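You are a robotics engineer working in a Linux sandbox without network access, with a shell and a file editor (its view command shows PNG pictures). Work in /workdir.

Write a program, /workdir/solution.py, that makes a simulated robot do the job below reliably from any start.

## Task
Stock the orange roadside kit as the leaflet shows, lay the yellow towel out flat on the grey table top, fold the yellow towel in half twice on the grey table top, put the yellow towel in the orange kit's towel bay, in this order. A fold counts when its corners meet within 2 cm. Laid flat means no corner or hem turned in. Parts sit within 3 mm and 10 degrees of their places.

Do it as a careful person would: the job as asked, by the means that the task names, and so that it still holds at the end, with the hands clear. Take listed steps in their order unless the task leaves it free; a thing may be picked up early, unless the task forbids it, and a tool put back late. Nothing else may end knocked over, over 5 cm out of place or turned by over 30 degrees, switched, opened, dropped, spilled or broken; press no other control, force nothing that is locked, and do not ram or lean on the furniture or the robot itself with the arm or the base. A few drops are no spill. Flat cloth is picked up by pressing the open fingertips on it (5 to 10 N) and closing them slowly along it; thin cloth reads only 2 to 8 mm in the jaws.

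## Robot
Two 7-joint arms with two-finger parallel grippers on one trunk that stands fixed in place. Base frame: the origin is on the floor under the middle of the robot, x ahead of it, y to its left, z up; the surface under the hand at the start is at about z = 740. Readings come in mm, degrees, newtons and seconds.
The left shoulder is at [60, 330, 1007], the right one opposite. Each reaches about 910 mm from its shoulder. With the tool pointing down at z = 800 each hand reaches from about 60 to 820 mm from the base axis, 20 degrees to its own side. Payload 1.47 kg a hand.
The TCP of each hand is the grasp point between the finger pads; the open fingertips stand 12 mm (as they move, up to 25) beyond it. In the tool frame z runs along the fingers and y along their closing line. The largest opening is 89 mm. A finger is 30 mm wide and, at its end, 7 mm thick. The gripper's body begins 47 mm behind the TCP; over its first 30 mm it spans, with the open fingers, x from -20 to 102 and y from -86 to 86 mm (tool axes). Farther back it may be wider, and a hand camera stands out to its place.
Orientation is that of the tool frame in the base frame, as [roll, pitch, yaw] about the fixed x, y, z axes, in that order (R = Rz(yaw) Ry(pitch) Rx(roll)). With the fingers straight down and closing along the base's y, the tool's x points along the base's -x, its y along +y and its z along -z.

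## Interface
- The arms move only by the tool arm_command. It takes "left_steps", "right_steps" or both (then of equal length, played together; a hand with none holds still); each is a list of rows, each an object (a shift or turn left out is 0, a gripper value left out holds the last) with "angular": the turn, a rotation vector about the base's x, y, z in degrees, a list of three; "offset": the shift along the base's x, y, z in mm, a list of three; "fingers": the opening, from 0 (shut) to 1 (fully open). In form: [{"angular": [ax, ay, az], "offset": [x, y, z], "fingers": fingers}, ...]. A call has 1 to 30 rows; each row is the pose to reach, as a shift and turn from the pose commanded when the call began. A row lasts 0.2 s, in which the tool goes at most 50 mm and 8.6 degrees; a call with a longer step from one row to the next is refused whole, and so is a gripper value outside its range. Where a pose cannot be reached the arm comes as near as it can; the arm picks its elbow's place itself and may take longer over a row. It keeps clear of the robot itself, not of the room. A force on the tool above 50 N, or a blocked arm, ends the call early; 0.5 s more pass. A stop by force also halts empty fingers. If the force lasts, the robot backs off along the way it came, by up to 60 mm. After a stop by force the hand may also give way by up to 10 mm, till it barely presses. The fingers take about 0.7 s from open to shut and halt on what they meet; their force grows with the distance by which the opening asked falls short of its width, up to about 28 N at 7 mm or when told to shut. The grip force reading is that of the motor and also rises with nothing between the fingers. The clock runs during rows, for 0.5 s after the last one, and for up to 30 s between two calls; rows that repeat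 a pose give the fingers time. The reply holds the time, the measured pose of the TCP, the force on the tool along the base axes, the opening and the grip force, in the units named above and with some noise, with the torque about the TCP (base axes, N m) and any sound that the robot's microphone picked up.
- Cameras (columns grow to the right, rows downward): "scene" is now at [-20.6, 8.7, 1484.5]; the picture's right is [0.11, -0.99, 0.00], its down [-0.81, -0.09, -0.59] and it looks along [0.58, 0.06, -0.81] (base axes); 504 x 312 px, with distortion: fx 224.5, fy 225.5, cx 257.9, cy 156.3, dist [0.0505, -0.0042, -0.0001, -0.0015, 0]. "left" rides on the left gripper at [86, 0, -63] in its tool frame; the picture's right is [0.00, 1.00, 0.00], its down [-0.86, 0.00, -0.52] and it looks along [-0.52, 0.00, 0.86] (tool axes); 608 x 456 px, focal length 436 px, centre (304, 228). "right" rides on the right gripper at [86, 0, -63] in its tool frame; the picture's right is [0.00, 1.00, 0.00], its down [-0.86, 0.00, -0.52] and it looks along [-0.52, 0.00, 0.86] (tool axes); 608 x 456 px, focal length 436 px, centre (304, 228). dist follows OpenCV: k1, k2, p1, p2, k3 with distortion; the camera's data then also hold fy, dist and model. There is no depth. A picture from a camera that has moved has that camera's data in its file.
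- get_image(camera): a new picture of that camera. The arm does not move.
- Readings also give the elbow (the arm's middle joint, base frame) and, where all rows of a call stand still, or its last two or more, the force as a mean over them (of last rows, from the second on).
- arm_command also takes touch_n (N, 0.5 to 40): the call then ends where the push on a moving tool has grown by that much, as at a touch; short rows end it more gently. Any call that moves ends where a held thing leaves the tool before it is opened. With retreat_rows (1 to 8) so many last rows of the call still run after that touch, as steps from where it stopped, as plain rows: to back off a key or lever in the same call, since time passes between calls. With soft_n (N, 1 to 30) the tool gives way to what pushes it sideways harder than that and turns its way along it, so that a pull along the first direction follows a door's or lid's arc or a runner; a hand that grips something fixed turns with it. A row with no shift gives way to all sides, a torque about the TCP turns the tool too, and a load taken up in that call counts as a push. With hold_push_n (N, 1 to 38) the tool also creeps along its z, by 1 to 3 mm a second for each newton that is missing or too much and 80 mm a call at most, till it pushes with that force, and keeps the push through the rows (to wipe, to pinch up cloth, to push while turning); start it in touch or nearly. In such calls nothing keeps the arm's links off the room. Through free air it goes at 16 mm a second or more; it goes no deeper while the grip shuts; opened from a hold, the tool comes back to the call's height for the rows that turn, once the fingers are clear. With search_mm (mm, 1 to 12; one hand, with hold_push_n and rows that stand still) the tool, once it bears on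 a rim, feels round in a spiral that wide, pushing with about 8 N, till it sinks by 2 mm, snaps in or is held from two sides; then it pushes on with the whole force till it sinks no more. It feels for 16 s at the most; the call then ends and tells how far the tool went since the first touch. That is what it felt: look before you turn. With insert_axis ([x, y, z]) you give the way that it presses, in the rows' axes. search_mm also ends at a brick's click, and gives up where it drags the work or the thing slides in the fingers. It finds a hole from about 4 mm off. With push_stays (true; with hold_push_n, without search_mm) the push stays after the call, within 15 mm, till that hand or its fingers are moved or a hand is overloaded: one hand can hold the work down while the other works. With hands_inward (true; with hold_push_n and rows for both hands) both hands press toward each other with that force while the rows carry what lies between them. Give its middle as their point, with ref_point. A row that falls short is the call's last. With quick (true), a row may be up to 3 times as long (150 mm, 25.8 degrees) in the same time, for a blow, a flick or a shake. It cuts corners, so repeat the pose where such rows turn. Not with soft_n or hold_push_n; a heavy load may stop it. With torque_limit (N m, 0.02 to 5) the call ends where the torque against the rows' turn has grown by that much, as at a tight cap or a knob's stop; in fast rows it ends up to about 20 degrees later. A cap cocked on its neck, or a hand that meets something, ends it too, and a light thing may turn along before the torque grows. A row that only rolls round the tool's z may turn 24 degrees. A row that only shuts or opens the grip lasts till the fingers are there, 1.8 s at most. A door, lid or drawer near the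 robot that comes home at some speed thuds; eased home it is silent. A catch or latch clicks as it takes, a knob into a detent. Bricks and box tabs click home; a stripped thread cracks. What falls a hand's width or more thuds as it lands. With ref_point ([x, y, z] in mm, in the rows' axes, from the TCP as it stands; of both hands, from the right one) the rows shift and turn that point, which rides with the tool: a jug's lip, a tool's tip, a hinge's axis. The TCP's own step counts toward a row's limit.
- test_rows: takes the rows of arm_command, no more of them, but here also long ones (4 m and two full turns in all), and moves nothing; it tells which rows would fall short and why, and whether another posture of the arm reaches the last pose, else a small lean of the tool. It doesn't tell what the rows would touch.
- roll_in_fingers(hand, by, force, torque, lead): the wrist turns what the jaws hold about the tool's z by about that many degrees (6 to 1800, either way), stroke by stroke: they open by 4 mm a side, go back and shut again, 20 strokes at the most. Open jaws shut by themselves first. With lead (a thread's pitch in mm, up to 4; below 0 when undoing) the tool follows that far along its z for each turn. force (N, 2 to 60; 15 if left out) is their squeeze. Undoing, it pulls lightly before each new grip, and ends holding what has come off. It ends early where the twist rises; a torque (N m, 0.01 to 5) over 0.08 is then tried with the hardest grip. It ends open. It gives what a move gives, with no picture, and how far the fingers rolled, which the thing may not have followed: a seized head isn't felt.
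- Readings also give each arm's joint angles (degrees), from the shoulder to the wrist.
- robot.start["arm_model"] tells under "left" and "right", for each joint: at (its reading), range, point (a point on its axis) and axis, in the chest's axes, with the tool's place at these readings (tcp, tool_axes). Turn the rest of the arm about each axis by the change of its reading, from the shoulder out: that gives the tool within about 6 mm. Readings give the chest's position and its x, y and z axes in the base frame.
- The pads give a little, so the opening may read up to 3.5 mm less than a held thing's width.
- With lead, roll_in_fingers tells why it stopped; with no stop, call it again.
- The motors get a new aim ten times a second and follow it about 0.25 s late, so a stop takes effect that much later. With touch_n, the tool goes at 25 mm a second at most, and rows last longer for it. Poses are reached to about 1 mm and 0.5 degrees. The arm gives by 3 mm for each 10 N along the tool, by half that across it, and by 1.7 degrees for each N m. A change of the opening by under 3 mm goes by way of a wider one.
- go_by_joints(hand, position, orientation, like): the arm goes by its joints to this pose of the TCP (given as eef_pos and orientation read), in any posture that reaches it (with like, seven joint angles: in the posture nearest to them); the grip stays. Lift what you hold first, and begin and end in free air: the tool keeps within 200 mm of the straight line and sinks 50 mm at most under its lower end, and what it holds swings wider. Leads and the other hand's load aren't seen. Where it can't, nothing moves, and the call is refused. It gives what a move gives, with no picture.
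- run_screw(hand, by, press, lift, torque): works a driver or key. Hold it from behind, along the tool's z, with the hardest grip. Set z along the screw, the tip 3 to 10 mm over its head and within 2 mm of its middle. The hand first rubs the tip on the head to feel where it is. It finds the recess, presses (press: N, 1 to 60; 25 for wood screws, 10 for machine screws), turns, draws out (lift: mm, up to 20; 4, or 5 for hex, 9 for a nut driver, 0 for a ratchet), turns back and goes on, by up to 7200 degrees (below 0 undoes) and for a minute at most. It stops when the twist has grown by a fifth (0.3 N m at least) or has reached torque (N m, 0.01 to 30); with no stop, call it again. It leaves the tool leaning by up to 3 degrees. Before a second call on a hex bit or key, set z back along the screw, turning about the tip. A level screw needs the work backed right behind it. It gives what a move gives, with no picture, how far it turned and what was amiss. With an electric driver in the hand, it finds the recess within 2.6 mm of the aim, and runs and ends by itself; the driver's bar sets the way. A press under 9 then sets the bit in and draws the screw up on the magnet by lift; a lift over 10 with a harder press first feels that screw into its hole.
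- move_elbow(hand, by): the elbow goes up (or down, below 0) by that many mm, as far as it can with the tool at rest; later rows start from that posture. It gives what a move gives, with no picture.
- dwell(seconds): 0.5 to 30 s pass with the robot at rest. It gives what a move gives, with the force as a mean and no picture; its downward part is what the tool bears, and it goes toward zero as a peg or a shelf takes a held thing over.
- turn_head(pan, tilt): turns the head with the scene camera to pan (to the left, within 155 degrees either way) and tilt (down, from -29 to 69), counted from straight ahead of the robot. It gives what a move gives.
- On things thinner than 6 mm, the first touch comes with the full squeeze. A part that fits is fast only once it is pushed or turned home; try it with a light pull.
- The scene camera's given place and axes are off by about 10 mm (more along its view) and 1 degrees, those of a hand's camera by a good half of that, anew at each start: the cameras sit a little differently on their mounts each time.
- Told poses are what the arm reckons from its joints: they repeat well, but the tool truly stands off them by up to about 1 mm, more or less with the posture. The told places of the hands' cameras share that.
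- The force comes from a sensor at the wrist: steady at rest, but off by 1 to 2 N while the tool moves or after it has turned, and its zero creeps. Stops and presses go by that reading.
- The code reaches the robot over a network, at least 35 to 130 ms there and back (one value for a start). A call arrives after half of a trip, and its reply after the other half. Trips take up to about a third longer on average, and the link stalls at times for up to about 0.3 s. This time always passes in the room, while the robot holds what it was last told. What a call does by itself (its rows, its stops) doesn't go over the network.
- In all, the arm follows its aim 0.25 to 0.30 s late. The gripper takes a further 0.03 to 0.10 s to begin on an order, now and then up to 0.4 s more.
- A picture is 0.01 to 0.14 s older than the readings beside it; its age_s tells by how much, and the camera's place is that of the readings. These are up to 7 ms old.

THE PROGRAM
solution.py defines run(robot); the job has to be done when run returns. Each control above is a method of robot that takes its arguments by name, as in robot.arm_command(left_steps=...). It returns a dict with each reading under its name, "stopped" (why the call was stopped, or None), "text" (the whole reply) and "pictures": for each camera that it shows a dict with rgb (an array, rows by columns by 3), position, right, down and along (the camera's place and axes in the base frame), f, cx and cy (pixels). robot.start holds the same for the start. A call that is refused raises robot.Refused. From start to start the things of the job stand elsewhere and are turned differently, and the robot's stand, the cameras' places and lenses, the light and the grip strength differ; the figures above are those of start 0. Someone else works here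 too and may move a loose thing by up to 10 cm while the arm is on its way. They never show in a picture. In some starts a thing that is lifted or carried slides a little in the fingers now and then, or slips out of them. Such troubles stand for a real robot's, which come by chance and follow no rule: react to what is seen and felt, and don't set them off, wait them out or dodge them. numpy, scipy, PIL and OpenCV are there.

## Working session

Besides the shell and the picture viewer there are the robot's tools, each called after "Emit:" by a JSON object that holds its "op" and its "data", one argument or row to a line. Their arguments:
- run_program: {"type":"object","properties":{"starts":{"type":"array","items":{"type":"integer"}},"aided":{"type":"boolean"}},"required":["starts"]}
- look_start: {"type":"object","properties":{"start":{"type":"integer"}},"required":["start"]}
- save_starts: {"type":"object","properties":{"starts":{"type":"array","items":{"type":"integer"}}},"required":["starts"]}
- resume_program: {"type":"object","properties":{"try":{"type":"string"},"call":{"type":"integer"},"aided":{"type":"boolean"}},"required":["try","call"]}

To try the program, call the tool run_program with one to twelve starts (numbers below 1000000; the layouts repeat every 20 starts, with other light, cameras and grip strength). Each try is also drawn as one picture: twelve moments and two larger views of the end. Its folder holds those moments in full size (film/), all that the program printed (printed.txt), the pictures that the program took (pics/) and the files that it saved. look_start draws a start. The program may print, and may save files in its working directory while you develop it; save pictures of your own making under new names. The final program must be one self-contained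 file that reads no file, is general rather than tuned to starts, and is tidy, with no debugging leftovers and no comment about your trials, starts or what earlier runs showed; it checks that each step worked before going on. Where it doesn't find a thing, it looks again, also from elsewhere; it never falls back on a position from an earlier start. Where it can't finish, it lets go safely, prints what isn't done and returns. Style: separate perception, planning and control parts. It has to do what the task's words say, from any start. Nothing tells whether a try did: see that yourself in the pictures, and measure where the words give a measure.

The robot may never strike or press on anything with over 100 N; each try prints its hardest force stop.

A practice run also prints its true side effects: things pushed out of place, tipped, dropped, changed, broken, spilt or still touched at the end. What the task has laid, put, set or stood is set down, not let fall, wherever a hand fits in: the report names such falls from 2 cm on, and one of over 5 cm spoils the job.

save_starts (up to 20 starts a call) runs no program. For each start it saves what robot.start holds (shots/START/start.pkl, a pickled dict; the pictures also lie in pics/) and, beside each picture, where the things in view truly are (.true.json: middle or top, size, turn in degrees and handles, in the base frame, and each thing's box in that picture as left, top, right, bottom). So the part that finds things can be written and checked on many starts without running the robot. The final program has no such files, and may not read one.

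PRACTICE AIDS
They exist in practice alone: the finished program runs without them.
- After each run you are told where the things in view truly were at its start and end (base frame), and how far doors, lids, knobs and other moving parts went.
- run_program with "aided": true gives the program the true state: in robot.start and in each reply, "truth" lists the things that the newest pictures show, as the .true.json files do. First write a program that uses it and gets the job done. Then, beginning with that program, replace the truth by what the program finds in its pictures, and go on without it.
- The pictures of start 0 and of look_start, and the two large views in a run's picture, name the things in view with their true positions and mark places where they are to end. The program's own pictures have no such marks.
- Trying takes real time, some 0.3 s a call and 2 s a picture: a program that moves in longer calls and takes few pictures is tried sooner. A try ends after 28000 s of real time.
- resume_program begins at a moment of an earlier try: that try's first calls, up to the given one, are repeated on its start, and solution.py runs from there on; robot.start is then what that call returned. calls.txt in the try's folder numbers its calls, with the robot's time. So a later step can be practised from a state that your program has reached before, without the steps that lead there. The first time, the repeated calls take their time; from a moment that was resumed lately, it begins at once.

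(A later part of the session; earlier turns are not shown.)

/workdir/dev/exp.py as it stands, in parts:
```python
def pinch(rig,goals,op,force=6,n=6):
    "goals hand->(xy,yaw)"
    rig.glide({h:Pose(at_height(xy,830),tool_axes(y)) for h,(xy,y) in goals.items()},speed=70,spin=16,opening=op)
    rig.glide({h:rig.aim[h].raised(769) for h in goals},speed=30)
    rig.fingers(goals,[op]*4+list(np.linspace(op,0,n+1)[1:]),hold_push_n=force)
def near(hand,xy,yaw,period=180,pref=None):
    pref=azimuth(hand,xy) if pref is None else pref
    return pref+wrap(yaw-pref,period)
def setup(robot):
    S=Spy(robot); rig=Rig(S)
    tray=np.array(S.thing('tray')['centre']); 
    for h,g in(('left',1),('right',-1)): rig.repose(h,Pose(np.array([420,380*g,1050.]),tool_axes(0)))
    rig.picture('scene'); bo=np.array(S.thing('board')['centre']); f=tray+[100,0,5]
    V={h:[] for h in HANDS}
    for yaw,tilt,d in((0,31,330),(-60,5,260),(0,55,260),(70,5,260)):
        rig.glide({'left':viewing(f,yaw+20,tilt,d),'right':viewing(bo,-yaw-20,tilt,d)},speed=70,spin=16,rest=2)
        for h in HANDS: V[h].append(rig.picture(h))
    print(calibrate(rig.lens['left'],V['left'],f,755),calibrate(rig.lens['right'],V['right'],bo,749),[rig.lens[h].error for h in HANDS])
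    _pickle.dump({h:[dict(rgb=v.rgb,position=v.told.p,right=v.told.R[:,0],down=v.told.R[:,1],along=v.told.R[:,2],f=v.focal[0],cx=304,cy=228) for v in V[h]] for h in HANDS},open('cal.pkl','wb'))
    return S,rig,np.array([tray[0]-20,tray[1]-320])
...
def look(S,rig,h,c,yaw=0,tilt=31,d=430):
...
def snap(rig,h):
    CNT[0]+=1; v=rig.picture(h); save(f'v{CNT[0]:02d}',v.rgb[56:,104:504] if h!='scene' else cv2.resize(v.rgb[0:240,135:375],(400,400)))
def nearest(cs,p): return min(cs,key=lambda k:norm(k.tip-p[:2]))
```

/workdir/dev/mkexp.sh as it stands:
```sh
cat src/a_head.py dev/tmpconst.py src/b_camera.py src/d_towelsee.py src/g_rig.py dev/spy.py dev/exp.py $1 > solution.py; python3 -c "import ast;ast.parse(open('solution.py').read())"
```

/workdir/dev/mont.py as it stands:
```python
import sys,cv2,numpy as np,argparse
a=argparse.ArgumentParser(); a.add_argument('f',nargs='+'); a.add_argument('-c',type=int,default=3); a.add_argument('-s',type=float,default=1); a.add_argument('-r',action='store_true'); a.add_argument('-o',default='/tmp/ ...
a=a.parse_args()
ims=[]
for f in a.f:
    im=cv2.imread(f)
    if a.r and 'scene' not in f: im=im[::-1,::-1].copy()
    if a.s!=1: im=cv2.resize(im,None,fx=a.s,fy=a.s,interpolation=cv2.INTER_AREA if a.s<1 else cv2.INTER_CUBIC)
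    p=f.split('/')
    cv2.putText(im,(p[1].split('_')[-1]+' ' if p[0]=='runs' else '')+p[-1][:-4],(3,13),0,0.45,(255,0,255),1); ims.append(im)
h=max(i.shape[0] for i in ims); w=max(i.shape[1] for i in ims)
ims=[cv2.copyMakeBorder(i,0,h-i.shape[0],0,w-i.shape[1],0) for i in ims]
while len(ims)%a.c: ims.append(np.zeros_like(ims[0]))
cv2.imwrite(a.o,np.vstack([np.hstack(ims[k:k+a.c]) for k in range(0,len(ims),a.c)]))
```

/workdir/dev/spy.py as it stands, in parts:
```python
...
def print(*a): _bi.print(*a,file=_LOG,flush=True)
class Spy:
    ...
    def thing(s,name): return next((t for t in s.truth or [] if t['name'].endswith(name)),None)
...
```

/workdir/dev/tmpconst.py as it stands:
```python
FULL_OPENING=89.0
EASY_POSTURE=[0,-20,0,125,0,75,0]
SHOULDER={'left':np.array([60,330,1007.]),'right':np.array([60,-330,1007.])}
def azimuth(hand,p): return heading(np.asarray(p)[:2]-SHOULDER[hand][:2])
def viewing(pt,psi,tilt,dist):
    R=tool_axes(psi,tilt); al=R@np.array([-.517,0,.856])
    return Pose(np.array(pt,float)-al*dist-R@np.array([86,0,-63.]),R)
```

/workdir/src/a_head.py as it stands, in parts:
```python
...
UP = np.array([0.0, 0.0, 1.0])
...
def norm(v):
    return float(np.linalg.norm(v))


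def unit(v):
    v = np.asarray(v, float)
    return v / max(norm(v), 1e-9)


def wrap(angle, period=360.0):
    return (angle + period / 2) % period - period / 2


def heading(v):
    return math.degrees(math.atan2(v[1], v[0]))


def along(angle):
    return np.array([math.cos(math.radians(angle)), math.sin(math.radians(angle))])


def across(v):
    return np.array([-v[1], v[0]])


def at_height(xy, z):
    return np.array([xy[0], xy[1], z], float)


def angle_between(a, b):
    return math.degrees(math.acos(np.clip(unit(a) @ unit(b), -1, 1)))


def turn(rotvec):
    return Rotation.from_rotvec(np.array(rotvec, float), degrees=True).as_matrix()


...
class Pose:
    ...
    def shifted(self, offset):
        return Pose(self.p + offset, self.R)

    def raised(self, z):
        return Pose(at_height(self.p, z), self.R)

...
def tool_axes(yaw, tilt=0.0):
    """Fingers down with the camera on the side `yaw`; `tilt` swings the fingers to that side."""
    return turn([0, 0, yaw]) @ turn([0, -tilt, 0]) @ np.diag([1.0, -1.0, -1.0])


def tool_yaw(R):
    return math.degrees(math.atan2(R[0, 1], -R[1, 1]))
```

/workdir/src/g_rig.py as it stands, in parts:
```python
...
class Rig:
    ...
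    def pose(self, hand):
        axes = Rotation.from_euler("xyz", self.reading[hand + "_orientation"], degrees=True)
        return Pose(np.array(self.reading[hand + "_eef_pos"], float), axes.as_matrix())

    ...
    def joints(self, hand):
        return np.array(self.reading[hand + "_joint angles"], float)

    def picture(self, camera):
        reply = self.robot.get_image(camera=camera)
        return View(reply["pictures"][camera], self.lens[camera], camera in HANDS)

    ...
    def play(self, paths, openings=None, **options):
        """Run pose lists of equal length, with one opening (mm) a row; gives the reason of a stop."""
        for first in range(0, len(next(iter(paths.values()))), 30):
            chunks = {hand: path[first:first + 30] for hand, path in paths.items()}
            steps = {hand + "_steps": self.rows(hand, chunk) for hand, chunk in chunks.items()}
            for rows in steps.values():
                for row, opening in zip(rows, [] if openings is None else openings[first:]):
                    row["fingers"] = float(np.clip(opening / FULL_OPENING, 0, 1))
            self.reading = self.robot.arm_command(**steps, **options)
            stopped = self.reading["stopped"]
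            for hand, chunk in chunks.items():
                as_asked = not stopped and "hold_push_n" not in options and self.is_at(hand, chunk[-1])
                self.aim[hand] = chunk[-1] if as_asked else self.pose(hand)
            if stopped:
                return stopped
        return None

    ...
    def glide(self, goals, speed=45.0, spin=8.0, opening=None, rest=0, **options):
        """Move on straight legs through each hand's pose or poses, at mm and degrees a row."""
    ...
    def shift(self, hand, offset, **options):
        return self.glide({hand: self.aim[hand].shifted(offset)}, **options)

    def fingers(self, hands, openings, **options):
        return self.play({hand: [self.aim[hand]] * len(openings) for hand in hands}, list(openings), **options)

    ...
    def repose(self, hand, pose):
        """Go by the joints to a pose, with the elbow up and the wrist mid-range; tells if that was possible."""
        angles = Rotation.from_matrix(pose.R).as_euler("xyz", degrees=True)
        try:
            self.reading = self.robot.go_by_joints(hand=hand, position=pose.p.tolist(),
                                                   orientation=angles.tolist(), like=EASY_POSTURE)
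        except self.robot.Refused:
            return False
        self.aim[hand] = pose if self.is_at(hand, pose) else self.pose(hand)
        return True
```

Emit:
{"op": "run_program", "data": {
  "starts": [0,6,1],
  "aided": true
}}

```text
start 0: the program ran to its end; ended at 75 s after 42 calls; force stops 0; side effects: none; picture: runs/005_start0/film.png
truly, at the start (base frame, mm): green grease pot middle [673.0, -283.0, 767.0], turned 30.0 degrees; red tape roll middle [464.0, -199.0, 758.0], turned 11.0 degrees; spare wheel bearing middle [334.0, -290.0, 750.0], turned -174.0 degrees; yellow paste bottle middle [550.0, -302.0, 783.0], turned -95.0 degrees; gold wheel nut middle [775.0, -177.0, 755.0], turned 112.0 degrees; gold wheel nut middle [632.0, -88.0, 755.0], turned 89.0 degrees; gold wheel nut middle [570.0, -98.0, 755.0], turned -173.0 degrees; blue penlight middle [369.0, -116.0, 778.0], turned -95.0 degrees; yellow towel middle [479.0, 120.0, 756.0], its own corners [[511.0, 234.0, 741.0], [587.0, 104.0, 741.0], [525.0, 56.0, 760.0], [407.0, 116.0, 743.0]], 35% lying open; grey table top top [670.0, 95.0, 740.0], turned -90.0 degrees; orange kit's towel bay top [457.0, 405.0, 744.0], turned -90.0 degrees; spares board middle [529.0, -247.0, 744.0], turned -89.0 degrees; orange kit tray middle [522.0, 405.0, 750.0], turned -90.0 degrees; roadside kit leaflet middle [806.0, 91.0, 873.0], turned -90.0 degrees
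truly, at the end (base frame, mm): green grease pot middle [673.0, -283.0, 767.0], turned 30.0 degrees; red tape roll middle [464.0, -199.0, 758.0], turned 11.0 degrees; spare wheel bearing middle [334.0, -290.0, 750.0], turned -174.0 degrees; gold wheel nut middle [674.0, -97.0, 750.0], turned -175.0 degrees; gold wheel nut middle [592.0, -62.0, 750.0], turned 126.0 degrees; blue penlight middle [369.0, -116.0, 778.0], turned -95.0 degrees; yellow towel middle [508.0, -98.0, 754.0], its own corners [[417.0, -110.0, 755.0], [544.0, 9.0, 741.0], [430.0, -193.0, 750.0], [619.0, -103.0, 746.0]], 31% lying open; grey table top top [670.0, 95.0, 740.0], turned -90.0 degrees; orange kit's towel bay top [457.0, 405.0, 744.0], turned -90.0 degrees; orange kit tray middle [522.0, 405.0, 750.0], turned -90.0 degrees; spares board middle [529.0, -247.0, 744.0], turned -89.0 degrees; roadside kit leaflet middle [806.0, 91.0, 873.0], turned -90.0 degrees

start 6: the program ran to its end; ended at 65 s after 42 calls; force stops 0; side effects: none; picture: runs/005_start6/film.png
truly, at the start (base frame, mm): green grease pot middle [456.0, -196.0, 767.0], turned 120.0 degrees; red tape roll middle [792.0, -237.0, 749.0], turned 77.0 degrees; spare wheel bearing middle [727.0, -320.0, 750.0], turned -34.0 degrees; yellow paste bottle middle [445.0, -412.0, 774.0], turned 178.0 degrees; gold wheel nut middle [516.0, -391.0, 755.0], turned 69.0 degrees; gold wheel nut middle [371.0, -321.0, 764.0], turned -61.0 degrees; gold wheel nut middle [675.0, -130.0, 755.0], turned 51.0 degrees; blue penlight middle [690.0, -398.0, 778.0], turned 30.0 degrees; yellow towel middle [468.0, 3.0, 755.0], its own corners [[546.0, 80.0, 741.0], [539.0, -78.0, 741.0], [451.0, -109.0,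 741.0], [393.0, 37.0, 742.0]], 37% lying open; grey table top top [670.0, 45.0, 740.0], turned -90.0 degrees; orange kit's towel bay top [457.0, 355.0, 744.0], turned -90.0 degrees; orange kit tray middle [522.0, 355.0, 750.0], turned -90.0 degrees; roadside kit leaflet middle [841.0, 95.0, 873.0], turned -89.0 degrees
truly, at the end (base frame, mm): green grease pot middle [456.0, -196.0, 767.0], turned 120.0 degrees; red tape roll middle [792.0, -237.0, 749.0], turned 77.0 degrees; spare wheel bearing middle [727.0, -320.0, 750.0], turned -34.0 degrees; yellow paste bottle middle [445.0, -412.0, 774.0], turned 178.0 degrees; gold wheel nut middle [371.0, -321.0, 764.0], turned -61.0 degrees; gold wheel nut middle [675.0, -130.0, 755.0], turned 51.0 degrees; yellow towel middle [469.0, 1.0, 755.0], its own corners [[546.0, 80.0, 741.0], [546.0, -82.0, 741.0], [451.0, -109.0, 741.0], [393.0, 37.0, 742.0]], 38% lying open; grey table top top [670.0, 45.0, 740.0], turned -90.0 degrees; orange kit tray middle [522.0, 355.0, 750.0], turned -90.0 degrees; roadside kit leaflet middle [841.0, 95.0, 873.0], turned -89.0 degrees; spares board middle [510.0, -255.0, 744.0], turned -90.0 degrees

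start 1: the program crashed; ended at 42 s after 29 calls; force stops 0; side effects: rk towel is still touched; picture: runs/005_start1/film.png
truly, at the start (base frame, mm): green grease pot middle [578.0, -351.0, 767.0], turned -106.0 degrees; red tape roll middle [473.0, -478.0, 749.0], turned -105.0 degrees; spare wheel bearing middle [736.0, -181.0, 750.0], turned 29.0 degrees; yellow paste bottle middle [526.0, -158.0, 774.0], turned -83.0 degrees; gold wheel nut middle [679.0, -165.0, 755.0], turned -118.0 degrees; gold wheel nut middle [602.0, -467.0, 755.0], turned 33.0 degrees; gold wheel nut middle [432.0, -64.0, 755.0], turned -69.0 degrees; blue penlight middle [409.0, -297.0, 787.0], turned 34.0 degrees; yellow towel middle [516.0, 7.0, 756.0], its own corners [[595.0, 84.0, 741.0], [591.0, -76.0, 741.0], [500.0, -109.0, 741.0], [454.0, 24.0, 741.0]], 36% lying open; grey table top top [720.0, -5.0, 740.0], turned -90.0 degrees; orange kit's towel bay top [507.0, 305.0, 744.0], turned -90.0 degrees; orange kit tray middle [572.0, 305.0, 750.0], turned -90.0 degrees; spares board middle [529.0, -314.0, 744.0], turned -89.0 degrees
truly, at the end (base frame, mm): green grease pot middle [578.0, -351.0, 767.0], turned -106.0 degrees; red tape roll middle [473.0, -478.0, 749.0], turned -105.0 degrees; spare wheel bearing middle [736.0, -181.0, 750.0], turned 29.0 degrees; yellow paste bottle middle [526.0, -158.0, 774.0], turned -83.0 degrees; gold wheel nut middle [679.0, -165.0, 755.0], turned -118.0 degrees; gold wheel nut middle [602.0, -467.0, 755.0], turned 33.0 degrees; gold wheel nut middle [432.0, -64.0, 755.0], turned -69.0 degrees; blue penlight middle [409.0, -297.0, 787.0], turned 34.0 degrees; yellow towel middle [557.0, -45.0, 866.0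], its own corners [[583.0, -86.0, 787.0], [568.0, -96.0, 1008.0], [602.0, -106.0, 796.0], [495.0, -5.0, 741.0]], 24% lying open; grey table top top [720.0, -5.0, 740.0], turned -90.0 degrees; spares board middle [529.0, -314.0, 744.0], turned -89.0 degrees; roadside kit leaflet middle [928.0, -2.0, 873.0], turned -100.0 degrees
Traceback (most recent call last):
  File "solution.py", line 570, in run
    rig.glide({'left':[Pose(at_height(W+[0,-130],1160),R),Pose(at_height(W+[0,230],800),R)]},speed=25)
    ~~~~~~~~~^^^^^^^^^^^^^^^^^^^^^^^^^^^^^^^^^^^^^^^^^^^^^^^^^^^^^^^^^^^^^^^^^^^^^^^^^^^^^^^^^^^^^^^^^
  File "solution.py", line 474, in glide
    return self.play(paths, None if opening is None else [opening] * count, **options)
           ~~~~~~~~~^^^^^^^^^^^^^^^^^^^^^^^^^^^^^^^^^^^^^^^^^^^^^^^^^^^^^^^^^^^^^^^^^^
  File "solution.py", line 433, in play
    self.reading = self.robot.arm_command(**steps, **options)
                   ~~~~~~~~~~~~~~~~~~~~~~^^^^^^^^^^^^^^^^^^^^
  File "solution.py", line 512, in call
    try: r=getattr(s.r,name)(**k)
           ~~~~~~~~~~~~~~~~~^^^^^
Refused: row 1 steps farther than a row can; nothing moved
```

```bash
cd /workdir; for D in runs/005*; do echo $D; grep -v -e '^  #' -e ^corner $D/log.txt; grep -e touch -e hold $D/log.txt | cut -c1-250; done; python3 dev/mont.py -c 8 -s 0.6 runs/005*/v*.png
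```

```text
runs/005_start0
True True [array([ 4.1, -6.4, 14.9,  0.1, -0.1, -0.6]), array([-2.9,  1.1, -5.3, -0.4,  0.3, -2.2])]
VAR 0
TOWEL [[511.0, 234.0, 741.0], [587.0, 104.0, 741.0], [525.0, 56.0, 760.0], [407.0, 116.0, 743.0]] 0.35 799.0
TOWEL [[511.0, 234.0, 741.0], [595.0, 103.0, 741.0], [524.0, 56.0, 765.0], [407.0, 116.0, 743.0]]
TOWEL [[511.0, 234.0, 741.0], [595.0, 103.0, 741.0], [524.0, 56.0, 765.0], [407.0, 116.0, 743.0]] 0.35 800.0
TOWEL [[397.0, -82.0, 748.0], [540.0, 2.0, 741.0], [309.0, -143.0, 763.0], [410.0, -113.0, 971.0]]
TOWEL [[417.0, -110.0, 755.0], [544.0, 9.0, 741.0], [430.0, -193.0, 750.0], [619.0, -103.0, 746.0]] 0.31 778.0
  # 22 arm 39.9 63 l p[571.9,108.4,765.9] F[-0.3,-0.4,6.9] w0.0 j[69,49,-54,104,50,53,-33] hold_push_n=6  
  # 33 arm 59.7 103 r p[375.9,102.3,766.6] F[-2.8,-0.3,5.5] w2.5 j[37,62,36,64,144,-64,-152] hold_push_n=6  
  # 36 arm 65.8 130 l p[381.7,280.9,1019.6] F[-0.2,-0.1,0.3] w0.0 j[134,42,-139,134,26,81,-17] r p[381.1,-111.3,1015.2] F[0.1,0.1,-0.3] w2.5 j[4,14,36,93,171,-74,-137] touch_n=2.5  
runs/005_start1
True True [array([-4.8,  4.3, -3.4,  0.8,  0.4, -0.6]), array([  6.4,   3.3, -11.4,   0.2,   0. ,   0.3])]
VAR 1
TOWEL [[595.0, 84.0, 741.0], [591.0, -76.0, 741.0], [500.0, -109.0, 741.0], [454.0, 24.0, 741.0]] 0.36 793.0
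TOWEL [[572.0, -94.0, 789.0], [569.0, -95.0, 1007.0], [601.0, -101.0, 794.0], [495.0, -5.0, 741.0]]
  # 22 arm 37.0 60 l p[579.7,-49.0,765.7] F[0.6,0.0,5.4] w2.1 j[55,51,-26,80,25,54,136] hold_push_n=6  
runs/005_start6
True True [array([ 0.6, -0.8, 10.2, -0.4, -0.2, -0.6]), array([-0.7, -2.9, -4.8, -0.2,  0.6, -0.1])]
VAR 2
TOWEL [[546.0, 80.0, 741.0], [539.0, -78.0, 741.0], [451.0, -109.0, 741.0], [393.0, 37.0, 742.0]] 0.37 793.0
TOWEL [[546.0, 80.0, 741.0], [546.0, -82.0, 741.0], [451.0, -109.0, 741.0], [393.0, 37.0, 742.0]]
TOWEL [[546.0, 80.0, 741.0], [546.0, -82.0, 741.0], [451.0, -109.0, 741.0], [393.0, 37.0, 742.0]] 0.38 790.0
TOWEL [[546.0, 80.0, 741.0], [546.0, -82.0, 741.0], [451.0, -109.0, 741.0], [393.0, 37.0, 742.0]]
TOWEL [[546.0, 80.0, 741.0], [546.0, -82.0, 741.0], [451.0, -109.0, 741.0], [393.0, 37.0, 742.0]] 0.38 790.0
  # 22 arm 37.8 61 l p[534.7,-64.4,766.3] F[-0.8,0.7,6.5] w0.0 j[86,74,-74,85,72,76,119] hold_push_n=6  
  # 33 arm 50.4 84 r p[444.8,-230.7,1031.4] F[1.0,1.9,1.2] w31.6 j[-39,47,98,96,130,-92,-81] hold_push_n=6  {'right hand out of reach, approached as far as the arm can': "row 4 (row 4: the arm would meet the robot's body; short by 0.0 mm and 0.0 degr
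  # 36 arm 56.5 92 l p[382.0,230.1,1019.2] F[-0.3,-0.5,0.1] w0.0 j[140,41,-136,133,27,80,-9] r p[381.7,-160.1,1020.0] F[-0.2,0.2,0.0] w31.6 j[-35,40,98,103,139,-85,-110] touch_n=2.5  
```

View /tmp/m.png

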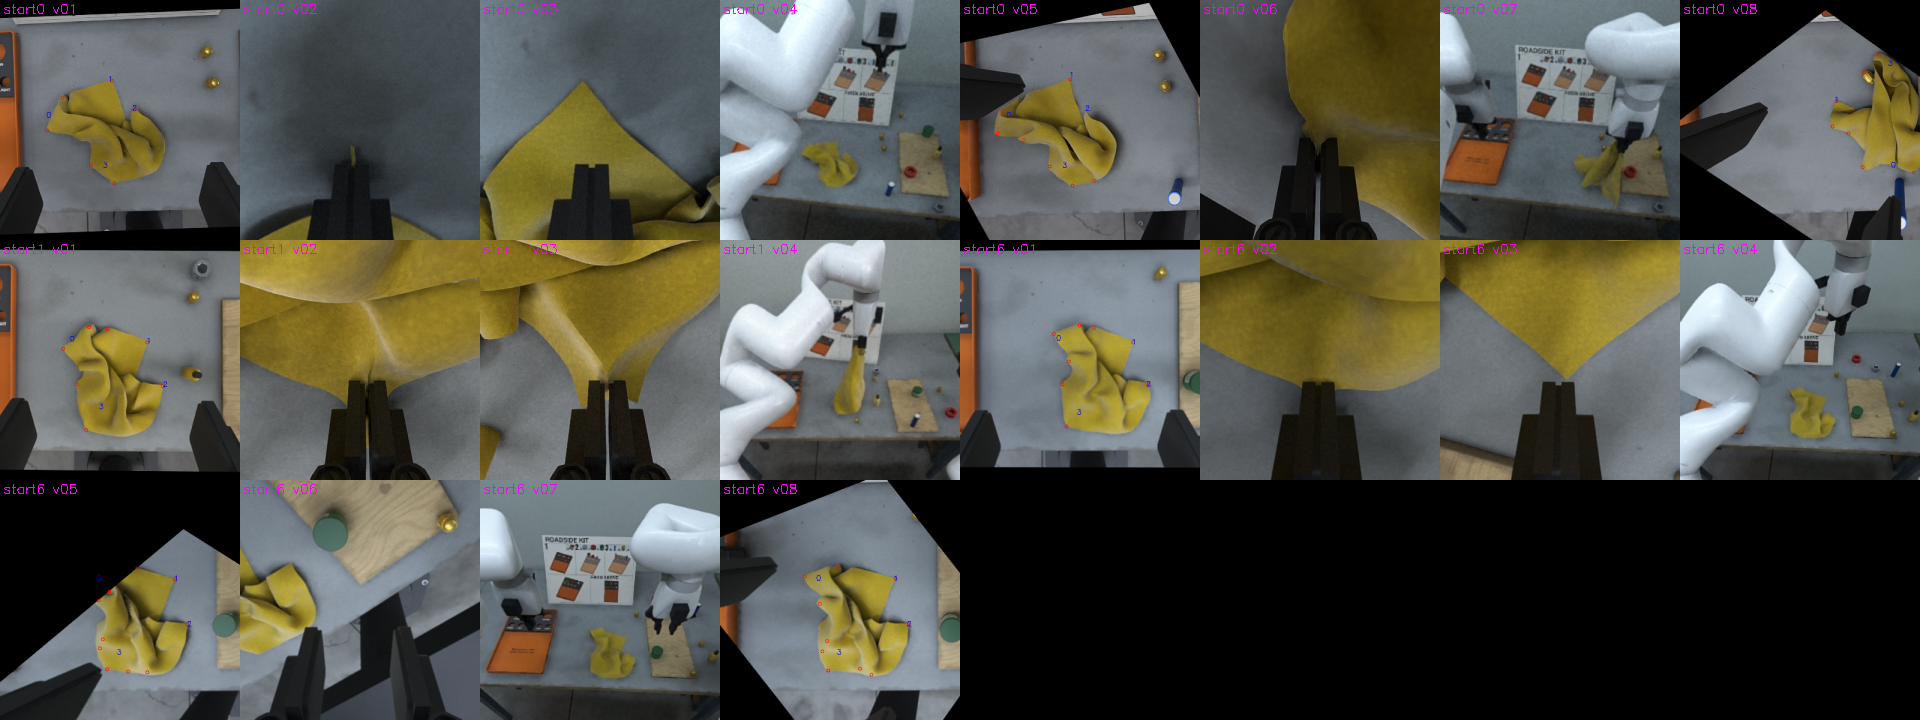

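```bash
cd /workdir; for s in 1 6; do grep '^  #' runs/005_start$s/log.txt | grep -v get_im | tail -n +7 | head -15| sed 's/F\[[^]]*\] //g' | cut -c1-420; echo; done
```

```text
  # 16 arm 25.7 39 l p[420.3,420.0,1049.4] w88.9 j[45,-33,-45,123,-23,82,7]  
  # 17 arm 27.9 41 r p[511.9,-14.7,1072.4] w88.9 j[19,31,46,68,129,-74,-114]  
  # 19 arm 30.2 45 r p[420.2,-415.2,1049.8] w88.9 j[-69,18,71,93,162,-80,-175]  
  # 20 arm 32.4 47 l p[579.1,-47.3,829.6] w36.4 j[56,45,-29,78,23,62,137]  
  # 21 arm 33.8 50 l p[578.7,-48.1,768.8] w36.4 j[55,50,-26,80,25,55,136]  
  # 22 arm 37.0 60 l p[579.7,-49.0,765.7] w2.1 j[55,51,-26,80,25,54,136] hold_push_n=6  
  # 24 arm 38.4 67 l p[578.5,-48.3,812.1] w2.1 j[56,46,-28,79,23,59,137]  
  # 26 arm 41.1 81 l p[569.1,-77.2,1058.1] w1.8 j[43,52,-19,23,16,104,114]  {'left hand out of reach, approached as far as the arm can': 'row 10 (row 10: the arm is stretched; short by 6.0 mm and 3.0 degrees)'}
  # 28 arm 42.0 85 l p[568.2,-78.1,1059.4] w1.8 j[43,52,-19,23,16,104,112]  {'left hand out of reach, approached as far as the arm can': 'row 1 (row 1: the arm is stretched; short by 11.0 mm and 6.0 degrees)'}
  # 29 arm_command REFUSED row 1 steps farther than a row can; nothing moved

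  # 16 arm 26.9 42 l p[419.8,420.3,1049.5] w88.8 j[107,33,-135,123,22,81,-35]  
  # 17 arm 29.0 44 r p[461.5,35.3,1072.3] w88.8 j[37,29,30,66,136,-74,-110]  
  # 19 arm 31.2 48 r p[419.5,-364.5,1050.9] w88.8 j[-55,11,58,95,170,-78,-175]  
  # 20 arm 33.4 50 l p[533.7,-63.5,829.6] w29.6 j[87,71,-80,84,69,82,120]  
  # 21 arm 34.6 52 l p[533.8,-64.0,768.8] w29.6 j[86,74,-74,85,73,76,119]  
  # 22 arm 37.8 61 l p[534.7,-64.4,766.3] w0.0 j[86,74,-74,85,72,76,119] hold_push_n=6  
  # 24 arm 39.1 66 l p[533.4,-63.7,812.5] w0.0 j[86,70,-76,85,68,79,120]  
  # 26 arm 43.0 72 l p[512.6,-82.2,1123.0] w0.0 j[53,52,-65,20,53,117,73]  {'left hand out of reach, approached as far as the arm can': 'row 15 (row 15: the arm is stretched; short by 6.0 mm and 3.0 degrees)'}
  # 28 arm 44.3 75 l p[509.7,-83.7,1128.9] w0.0 j[54,51,-64,20,52,117,67]  {'left hand out of reach, approached as far as the arm can': 'row 2 (row 2: the arm is stretched; short by 7.0 mm and 7.0 degrees)'}
  # 29 arm 45.6 77 r p[450.2,-249.7,1054.8] w88.8 j[-31,18,59,88,160,-80,-117]  {'right hand out of reach, approached as far as the arm can': 'row 3 (row 3: the arm would meet the other arm; short by 45.0 mm and 12.0 degrees)'}
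  # 31 arm 47.8 80 r p[444.3,-230.9,1040.5] w31.6 j[-39,35,88,92,141,-86,-91]  {'right hand out of reach, approached as far as the arm can': 'row 1 (row 1: the arm would meet the other arm; short by 36.0 mm and 7.0 degrees)'}
  # 32 arm 48.6 82 r p[444.4,-231.0,1035.0] w31.6 j[-40,35,87,93,141,-85,-91]  {'right hand out of reach, approached as far as the arm can': 'row 1 (row 1: the arm would meet the other arm; short by 23.0 mm and 0.0 degrees)'}
  # 33 arm 50.4 84 r p[444.8,-230.7,1031.4] w31.6 j[-39,47,98,96,130,-92,-81] hold_push_n=6  {'right hand out of reach, approached as far as the arm can': "row 4 (row 4: the arm would meet the robot's body; short by 0.0 mm and 0.0 degrees)"}
  # 35 arm 53.5 89 l p[382.6,185.6,1019.3] w0.0 j[140,41,-132,130,30,81,-4] r p[381.9,-115.0,1018.9] w31.6 j[-23,43,94,97,136,-88,-104]  
  # 36 arm 56.5 92 l p[382.0,230.1,1019.2] w0.0 j[140,41,-136,133,27,80,-9] r p[381.7,-160.1,1020.0] w31.6 j[-35,40,98,103,139,-85,-110] touch_n=2.5  
```

```bash
cd /workdir; cat > src/e_reach.py <<'E'
# =============================================================================
# Planning: reach
# =============================================================================

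FULL_OPENING = 89.0
SIDE = {"left": 1.0, "right": -1.0}
OTHER = {"left": "right", "right": "left"}
SHOULDER = {hand: np.array([60.0, 330.0 * side, 1007.0]) for hand, side in SIDE.items()}
UPPER_ARM, FOREARM, FOREARM_DROOP = 297.7, 351.2, 12.75
WRIST_BEHIND, WRIST_ASIDE = 247.0, 76.0
CAMERA_PLACE = np.array([86.0, 0.0, -63.0])
CAMERA_SIGHT = unit([-0.517, 0.0, 0.856])


def azimuth(hand, p):
    return heading(np.asarray(p)[:2] - SHOULDER[hand][:2])


@dataclass
class Posture:
    """An elbow-up arm: how much farther it could stretch, and how far its wrist is bent."""
    elbow: np.ndarray
    wrist: np.ndarray
    slack: float
    bend: float

    @property
    def span(self):
        return UPPER_ARM + FOREARM - self.slack


def posture(hand, pose):
    shoulder, pointing = SHOULDER[hand], pose.R[:, 2]
    flange = pose.p - WRIST_BEHIND * pointing
    outward = at_height(along(azimuth(hand, flange)), 0)
    aside = natural = unit(np.cross(pointing, np.cross(UP, outward)))
    for _ in range(4):
        wrist = flange - WRIST_ASIDE * aside
        span = norm(wrist - shoulder)
        cosine = (span ** 2 + FOREARM ** 2 - UPPER_ARM ** 2) / (2 * span * FOREARM)
        slope = math.degrees(math.asin((wrist - shoulder)[2] / span) - math.acos(np.clip(cosine, -1, 1)))
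        outward = at_height(along(azimuth(hand, wrist)), 0)
        forearm = along(slope - FOREARM_DROOP) @ [outward, UP]
        sideways = forearm - pointing * (forearm @ pointing)
        way = 1.0 if sideways @ natural > -0.3 * norm(sideways) else -1.0
        aside = unit(way * sideways + 0.1 * natural)
    elbow = wrist - FOREARM * (along(slope) @ [outward, UP])
    return Posture(elbow, wrist, UPPER_ARM + FOREARM - span, way * angle_between(forearm, pointing))


def easy_joints(hand, pose):
    """Rough joint angles of the elbow-up posture for a pose."""
    arm = posture(hand, pose)
    swing = azimuth(hand, arm.wrist)
    upper = arm.elbow - SHOULDER[hand]
    lean = math.degrees(math.atan2(upper[:2] @ along(swing), upper[2]))
    return [-SIDE[hand] * swing, lean - 10, 0.0, angle_between(upper, arm.wrist - arm.elbow) + 23, 0.0,
            arm.bend, SIDE[hand] * wrap(tool_yaw(pose.R) - swing)]


def leaned(hand, pose, slack=25.0):
    """The pose with the fingers swung outward just as far as the arm's length asks."""
    axis = np.cross(at_height(along(azimuth(hand, pose.p)), 0), UP)
    for lean in range(0, 65, 4):
        trial = Pose(pose.p, turn(axis * lean) @ pose.R)
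        if posture(hand, trial).slack > slack:
            break
    return trial


def viewing(point, yaw, tilt, distance):
    """The tool pose whose camera has the point in the middle of its picture."""
    axes = tool_axes(yaw, tilt)
    return Pose(np.asarray(point, float) - axes @ (CAMERA_SIGHT * distance + CAMERA_PLACE), axes)


E
python3 - <<'E'
s=open('/workdir/src/g_rig.py').read()
s=s.replace('''            stopped = self.reading["stopped"]
''','''            stopped = self.reading["stopped"] or next((key for key in self.reading if "out of reach" in key), None)
''').replace('like=EASY_POSTURE','like=easy_joints(hand, pose)')
open('/workdir/src/g_rig.py','w').write(s)
s=open('/workdir/dev/exp.py').read()
s=s.replace("((0,31,330),(-60,5,260),(0,55,260),(70,5,260))","((0,20,340),(-60,0,260),(0,0,240),(70,20,280))").replace("yaw+20","yaw").replace("-yaw-20","-yaw")
s+='''
def park(rig,h):
    p=Pose(np.array([430,400*SIDE[h],1030.]),tool_axes(0))
    rig.glide({h:[rig.aim[h].raised(max(rig.aim[h].p[2],880)),p]},speed=70,spin=16); j=rig.joints(h)
    if abs(j[2])>45 or abs(j[4])>60: rig.repose(h,p)
'''
open('/workdir/dev/exp.py','w').write(s)
E
sed -i 's#dev/tmpconst.py src/b_camera.py src/d_towelsee.py#src/b_camera.py src/d_towelsee.py src/e_reach.py#' dev/mkexp.sh
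cat > dev/e1.py <<'E'
def run(robot):
    S,rig,W=setup(robot)
    op,ins=36,26
    park(rig,'right')
    cs,T=look(S,rig,'left',W,20)
    k=nearest(cs,T[1]); p=k.tip+k.inward*ins
    pinch(rig,{'left':(p,near('left',p,heading(k.inward)+90))},op); snap(rig,'left')
    rig.shift('left',[0,0,50],speed=20); snap(rig,'left')
    R=tool_axes(0)
    rig.glide({'left':[rig.aim['left'].raised(950),leaned('left',Pose(at_height(W+[-20,-110],1180),R))]},speed=40,rest=3); snap(rig,'scene')
    print('TOWEL',S.thing('towel')['own_corners'])
    rig.glide({'left':[Pose(at_height(W+[-20,230],850),R)]},speed=25)
    cs,T=look(S,rig,'right',W+[0,-20],-70,15)
    k=nearest(cs,T[3]); j=int(np.argmax(k.runs)); e=k.edges[j]; n=across(e)*np.sign(across(e)@k.inward)
    p=k.tip+e*55+n*14
    pinch(rig,{'right':(p,near('right',p,heading(e)+90,pref=0))},32); snap(rig,'right')
    rig.glide({'left':Pose(at_height(W+[-120,140],1020),tool_axes(0)),'right':Pose(at_height(W+[-120,-140],1020),tool_axes(0))},speed=30)
    rig.glide({'left':rig.aim['left'].shifted([0,55,0]),'right':rig.aim['right'].shifted([0,-55,0])},speed=4,touch_n=2.5); snap(rig,'scene')
    print('TOWEL',S.thing('towel')['own_corners'])
    rig.glide({h:[rig.aim[h].shifted([0,-g*3,-30]),rig.aim[h].shifted([215,-g*3,-245])] for h,g in(('left',1),('right',-1))},speed=25)
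    rig.fingers(['right'],[35]); rig.shift('right',[0,-30,150])
    cs,T=look(S,rig,'right',W+[0,-20],-70,15)
E
sh dev/mkexp.sh dev/e1.py
```

```text
(no output)
```

Emit:
{"op": "run_program", "data": {
  "starts": [9,6,10],
  "aided": true
}}

```text
start 9: the program ran to its end; ended at 71 s after 41 calls; force stops 0; side effects: rk towel is still touched; picture: runs/006_start9/film.png
truly, at the start (base frame, mm): green grease pot middle [637.0, -389.0, 758.0], turned -173.0 degrees; red tape roll middle [796.0, -310.0, 749.0], turned -134.0 degrees; spare wheel bearing middle [750.0, -127.0, 750.0], turned 118.0 degrees; yellow paste bottle middle [600.0, -226.0, 783.0], turned 165.0 degrees; gold wheel nut middle [481.0, -64.0, 755.0], turned 26.0 degrees; gold wheel nut middle [711.0, -69.0, 755.0], turned 101.0 degrees; gold wheel nut middle [609.0, -275.0, 764.0], turned 115.0 degrees; blue penlight middle [657.0, -257.0, 787.0], turned 10.0 degrees; yellow towel middle [570.0, 150.0, 757.0], its own corners [[613.0, 254.0, 741.0], [670.0, 114.0, 741.0], [608.0, 45.0, 741.0], [487.0, 127.0, 741.0]], 36% lying open; grey table top top [720.0, 95.0, 740.0], turned -90.0 degrees; orange kit's towel bay top [507.0, 405.0, 744.0], turned -90.0 degrees; orange kit tray middle [572.0, 405.0, 750.0], turned -90.0 degrees
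truly, at the end (base frame, mm): red tape roll middle [796.0, -310.0, 749.0], turned -134.0 degrees; spare wheel bearing middle [750.0, -127.0, 750.0], turned 118.0 degrees; yellow paste bottle middle [600.0, -226.0, 783.0], turned 165.0 degrees; gold wheel nut middle [481.0, -64.0, 755.0], turned 26.0 degrees; gold wheel nut middle [711.0, -69.0, 755.0], turned 101.0 degrees; gold wheel nut middle [609.0, -275.0, 764.0], turned 115.0 degrees; blue penlight middle [657.0, -257.0, 787.0], turned 10.0 degrees; yellow towel middle [606.0, 85.0, 745.0], its own corners [[535.0, 85.0, 741.0], [643.0, 241.0, 743.0], [441.0, 88.0, 741.0], [613.0, -100.0, 743.0]], 61% lying open; grey table top top [720.0, 95.0, 740.0], turned -90.0 degrees; orange kit's towel bay top [507.0, 405.0, 744.0], turned -90.0 degrees; orange kit tray middle [572.0, 405.0, 750.0], turned -90.0 degrees; roadside kit leaflet middle [932.0, 20.0, 873.0], turned -90.0 degrees; spares board middle [560.0, -205.0, 744.0], turned -90.0 degrees

start 6: the program ran to its end; ended at 64 s after 41 calls; force stops 0; side effects: rk towel is still touched; picture: runs/006_start6/film.png
truly, at the start (base frame, mm): green grease pot middle [456.0, -196.0, 767.0], turned 120.0 degrees; red tape roll middle [792.0, -237.0, 749.0], turned 77.0 degrees; spare wheel bearing middle [727.0, -320.0, 750.0], turned -34.0 degrees; yellow paste bottle middle [445.0, -412.0, 774.0], turned 178.0 degrees; gold wheel nut middle [516.0, -391.0, 755.0], turned 69.0 degrees; gold wheel nut middle [371.0, -321.0, 764.0], turned -61.0 degrees; gold wheel nut middle [675.0, -130.0, 755.0], turned 51.0 degrees; blue penlight middle [690.0, -398.0, 778.0], turned 30.0 degrees; yellow towel middle [468.0, 3.0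, 755.0], its own corners [[546.0, 80.0, 741.0], [539.0, -78.0, 741.0], [451.0, -109.0, 741.0], [393.0, 37.0, 742.0]], 37% lying open; grey table top top [670.0, 45.0, 740.0], turned -90.0 degrees; orange kit's towel bay top [457.0, 355.0, 744.0], turned -90.0 degrees; orange kit tray middle [522.0, 355.0, 750.0], turned -90.0 degrees; roadside kit leaflet middle [841.0, 95.0, 873.0], turned -89.0 degrees
truly, at the end (base frame, mm): green grease pot middle [456.0, -196.0, 767.0], turned 120.0 degrees; red tape roll middle [792.0, -237.0, 749.0], turned 77.0 degrees; spare wheel bearing middle [727.0, -320.0, 750.0], turned -34.0 degrees; yellow paste bottle middle [445.0, -412.0, 774.0], turned 178.0 degrees; gold wheel nut middle [516.0, -391.0, 755.0], turned 69.0 degrees; gold wheel nut middle [371.0, -321.0, 764.0], turned -61.0 degrees; gold wheel nut middle [675.0, -130.0, 755.0], turned 51.0 degrees; blue penlight middle [690.0, -398.0, 778.0], turned 30.0 degrees; yellow towel middle [474.0, 194.0, 752.0], its own corners [[443.0, 146.0, 757.0], [595.0, 218.0, 743.0], [341.0, 202.0, 741.0], [483.0, 95.0, 745.0]], 30% lying open; grey table top top [670.0, 45.0, 740.0], turned -90.0 degrees; orange kit's towel bay top [457.0, 355.0, 744.0], turned -90.0 degrees; orange kit tray middle [522.0, 355.0, 750.0], turned -90.0 degrees; roadside kit leaflet middle [841.0, 95.0, 873.0], turned -89.0 degrees; spares board middle [510.0, -255.0, 744.0], turned -90.0 degrees

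start 10: the program ran to its end; ended at 70 s after 41 calls; force stops 0; side effects: rk towel is still touched; picture: runs/006_start10/film.png
truly, at the start (base frame, mm): green grease pot middle [312.0, -256.0, 764.0], turned -8.0 degrees; red tape roll middle [522.0, -519.0, 749.0], turned 96.0 degrees; spare wheel bearing middle [620.0, -326.0, 756.0], turned -131.0 degrees; yellow paste bottle middle [604.0, -496.0, 774.0], turned 63.0 degrees; gold wheel nut middle [419.0, -475.0, 755.0], turned -121.0 degrees; gold wheel nut middle [431.0, -364.0, 764.0], turned -80.0 degrees; gold wheel nut middle [641.0, -217.0, 755.0], turned -47.0 degrees; blue penlight middle [371.0, -519.0, 778.0], turned 18.0 degrees; yellow towel middle [486.0, -63.0, 754.0], its own corners [[509.0, 43.0, 741.0], [605.0, -84.0, 741.0], [531.0, -170.0, 741.0], [427.0, -82.0, 741.0]], 38% lying open; grey table top top [620.0, -55.0, 740.0], turned -90.0 degrees; orange kit's towel bay top [407.0, 255.0, 744.0], turned -90.0 degrees; spares board middle [460.0, -355.0, 744.0], turned -90.0 degrees; orange kit tray middle [472.0, 255.0, 750.0], turned -90.0 degrees; roadside kit leaflet middle [781.0, -172.0, 873.0], turned -89.0 degrees
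truly, at the end (base frame, mm): green grease pot middle [312.0, -256.0, 764.0], turned -8.0 degrees; red tape roll middle [522.0, -519.0, 749.0], turned 96.0 degrees; spare wheel bearing middle [620.0, -326.0, 756.0], turned -131.0 degrees; yellow paste bottle middle [604.0, -496.0, 774.0], turned 63.0 degrees; gold wheel nut middle [419.0, -475.0, 755.0], turned -121.0 degrees; gold wheel nut middle [431.0, -364.0, 764.0], turned -80.0 degrees; gold wheel nut middle [641.0, -217.0, 755.0], turned -47.0 degrees; blue penlight middle [371.0, -519.0, 778.0], turned 18.0 degrees; yellow towel middle [518.0, -78.0, 745.0], its own corners [[332.0, -64.0, 749.0], [546.0, 103.0, 741.0], [508.0, -133.0, 741.0], [544.0, -253.0, 741.0]], 75% lying open; grey table top top [620.0, -55.0, 740.0], turned -90.0 degrees; orange kit's towel bay top [407.0, 255.0, 744.0], turned -90.0 degrees; orange kit tray middle [472.0, 255.0, 750.0], turned -90.0 degrees; roadside kit leaflet middle [781.0, -172.0, 873.0], turned -89.0 degrees; spares board middle [460.0, -355.0, 744.0], turned -90.0 degrees
```

```bash
cd /workdir; for D in runs/006*; do echo $D; grep -v -e '^  #' -e ^corner $D/log.txt; grep -e touch -e hold -e reach $D/log.txt | cut -c1-250; done; python3 dev/mont.py -c 8 -s 0.6 runs/006*/v*.png
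```

```text
runs/006_start10
True True [array([ 1. ,  3.1, -4.5, -0.4, -0.3, -0.6]), array([-0.5, -1.8,  9.4,  0.2,  0.1,  0. ])]
TOWEL [[509.0, 43.0, 741.0], [605.0, -84.0, 741.0], [531.0, -170.0, 741.0], [427.0, -82.0, 741.0]] 0.38 795.0
TOWEL [[368.0, -212.0, 901.0], [437.0, -176.0, 1139.0], [441.0, -116.0, 922.0], [462.0, -217.0, 785.0]]
TOWEL [[328.0, -39.0, 751.0], [431.0, 173.0, 809.0], [531.0, 70.0, 741.0], [466.0, -133.0, 741.0]] 0.56 830.0
TOWEL [[280.0, -65.0, 801.0], [331.0, 100.0, 979.0], [363.0, -111.0, 860.0], [351.0, -232.0, 921.0]]
TOWEL [[332.0, -64.0, 749.0], [546.0, 103.0, 741.0], [508.0, -133.0, 741.0], [544.0, -253.0, 741.0]] 0.75 769.0
  # 21 arm 32.4 63 l p[582.2,-72.9,766.5] F[-3.2,-0.1,5.8] w2.2 j[23,52,20,75,-20,55,-68] hold_push_n=6  
  # 32 arm 56.6 192 r p[473.1,-112.3,767.7] F[-0.7,-1.0,5.7] w4.8 j[9,20,17,129,-11,31,73] hold_push_n=6  
  # 35 arm 61.4 220 l p[330.9,92.8,1015.9] F[0.0,-2.7,-0.2] w2.2 j[31,-23,8,131,3,71,37] r p[330.5,-222.3,1013.9] F[0.2,2.3,0.2] w3.0 j[9,-38,9,141,6,75,15] touch_n=2.5 stopped in row 6 (left hand): the force on the tool changed by as much as was ask
runs/006_start6
True True [array([ 0.1,  1.3,  9.9,  0. , -0.1, -1.1]), array([-0.2, -2.7, -5.7, -0.2,  0.4, -0.1])]
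TOWEL [[546.0, 80.0, 741.0], [539.0, -78.0, 741.0], [451.0, -109.0, 741.0], [393.0, 37.0, 742.0]] 0.37 793.0
TOWEL [[462.0, -90.0, 919.0], [483.0, -85.0, 1139.0], [439.0, -170.0, 914.0], [501.0, -53.0, 779.0]]
TOWEL [[484.0, 43.0, 750.0], [480.0, 259.0, 814.0], [391.0, 46.0, 752.0], [502.0, -6.0, 745.0]] 0.44 835.0
TOWEL [[372.0, 184.0, 755.0], [380.0, 224.0, 985.0], [296.0, 255.0, 755.0], [475.0, 99.0, 745.0]]
TOWEL [[443.0, 146.0, 757.0], [595.0, 218.0, 743.0], [341.0, 202.0, 741.0], [483.0, 95.0, 745.0]] 0.3 787.0
  # 21 arm 31.0 59 l p[531.4,-51.9,766.9] F[0.1,1.1,6.7] w2.4 j[33,40,6,93,-5,45,66] hold_push_n=6  
  # 32 arm 49.7 141 r p[539.3,39.4,765.7] F[0.6,1.3,5.8] w0.0 j[25,41,14,93,-13,46,99] hold_push_n=6  
  # 35 arm 56.3 171 l p[382.1,229.7,1020.7] F[-0.6,0.2,-0.2] w2.4 j[16,-27,0,134,0,73,16] r p[381.2,-160.5,1016.9] F[0.2,-0.2,0.0] w0.0 j[10,-23,14,130,6,71,22] touch_n=2.5  
runs/006_start9
True True [array([-3.6,  0.8, -3.1,  0.1, -0.3, -0.1]), array([-5.5, -2.8, 11.1,  0.3,  0.5,  0.2])]
TOWEL [[613.0, 254.0, 741.0], [670.0, 114.0, 741.0], [608.0, 45.0, 741.0], [487.0, 127.0, 741.0]] 0.36 799.0
TOWEL [[516.0, -39.0, 924.0], [534.0, -34.0, 1140.0], [508.0, -89.0, 912.0], [562.0, 6.0, 780.0]]
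TOWEL [[538.0, 115.0, 753.0], [528.0, 305.0, 812.0], [499.0, 104.0, 741.0], [555.0, 46.0, 742.0]] 0.44 831.0
TOWEL [[465.0, 75.0, 826.0], [428.0, 244.0, 987.0], [337.0, 78.0, 840.0], [391.0, -90.0, 933.0]]
TOWEL [[535.0, 85.0, 741.0], [643.0, 241.0, 743.0], [441.0, 88.0, 741.0], [613.0, -100.0, 743.0]] 0.61 763.0
  # 21 arm 34.2 65 l p[649.9,132.6,766.0] F[0.6,-0.1,5.5] w2.4 j[23,43,-6,89,6,47,65] hold_push_n=6  
  # 32 arm 54.5 161 r p[595.8,85.7,765.6] F[-0.1,-0.2,5.6] w0.8 j[30,55,11,67,-11,57,102] hold_push_n=6  
  # 35 arm 61.2 195 l p[431.2,257.5,1015.4] F[0.0,-1.9,-0.2] w2.4 j[18,-19,-6,128,-2,70,13] r p[430.3,-87.7,1013.4] F[0.1,2.1,-0.1] w0.8 j[11,-7,20,116,2,70,31] touch_n=2.5 stopped in row 10 (right hand): the force on the tool changed by as much as w
```

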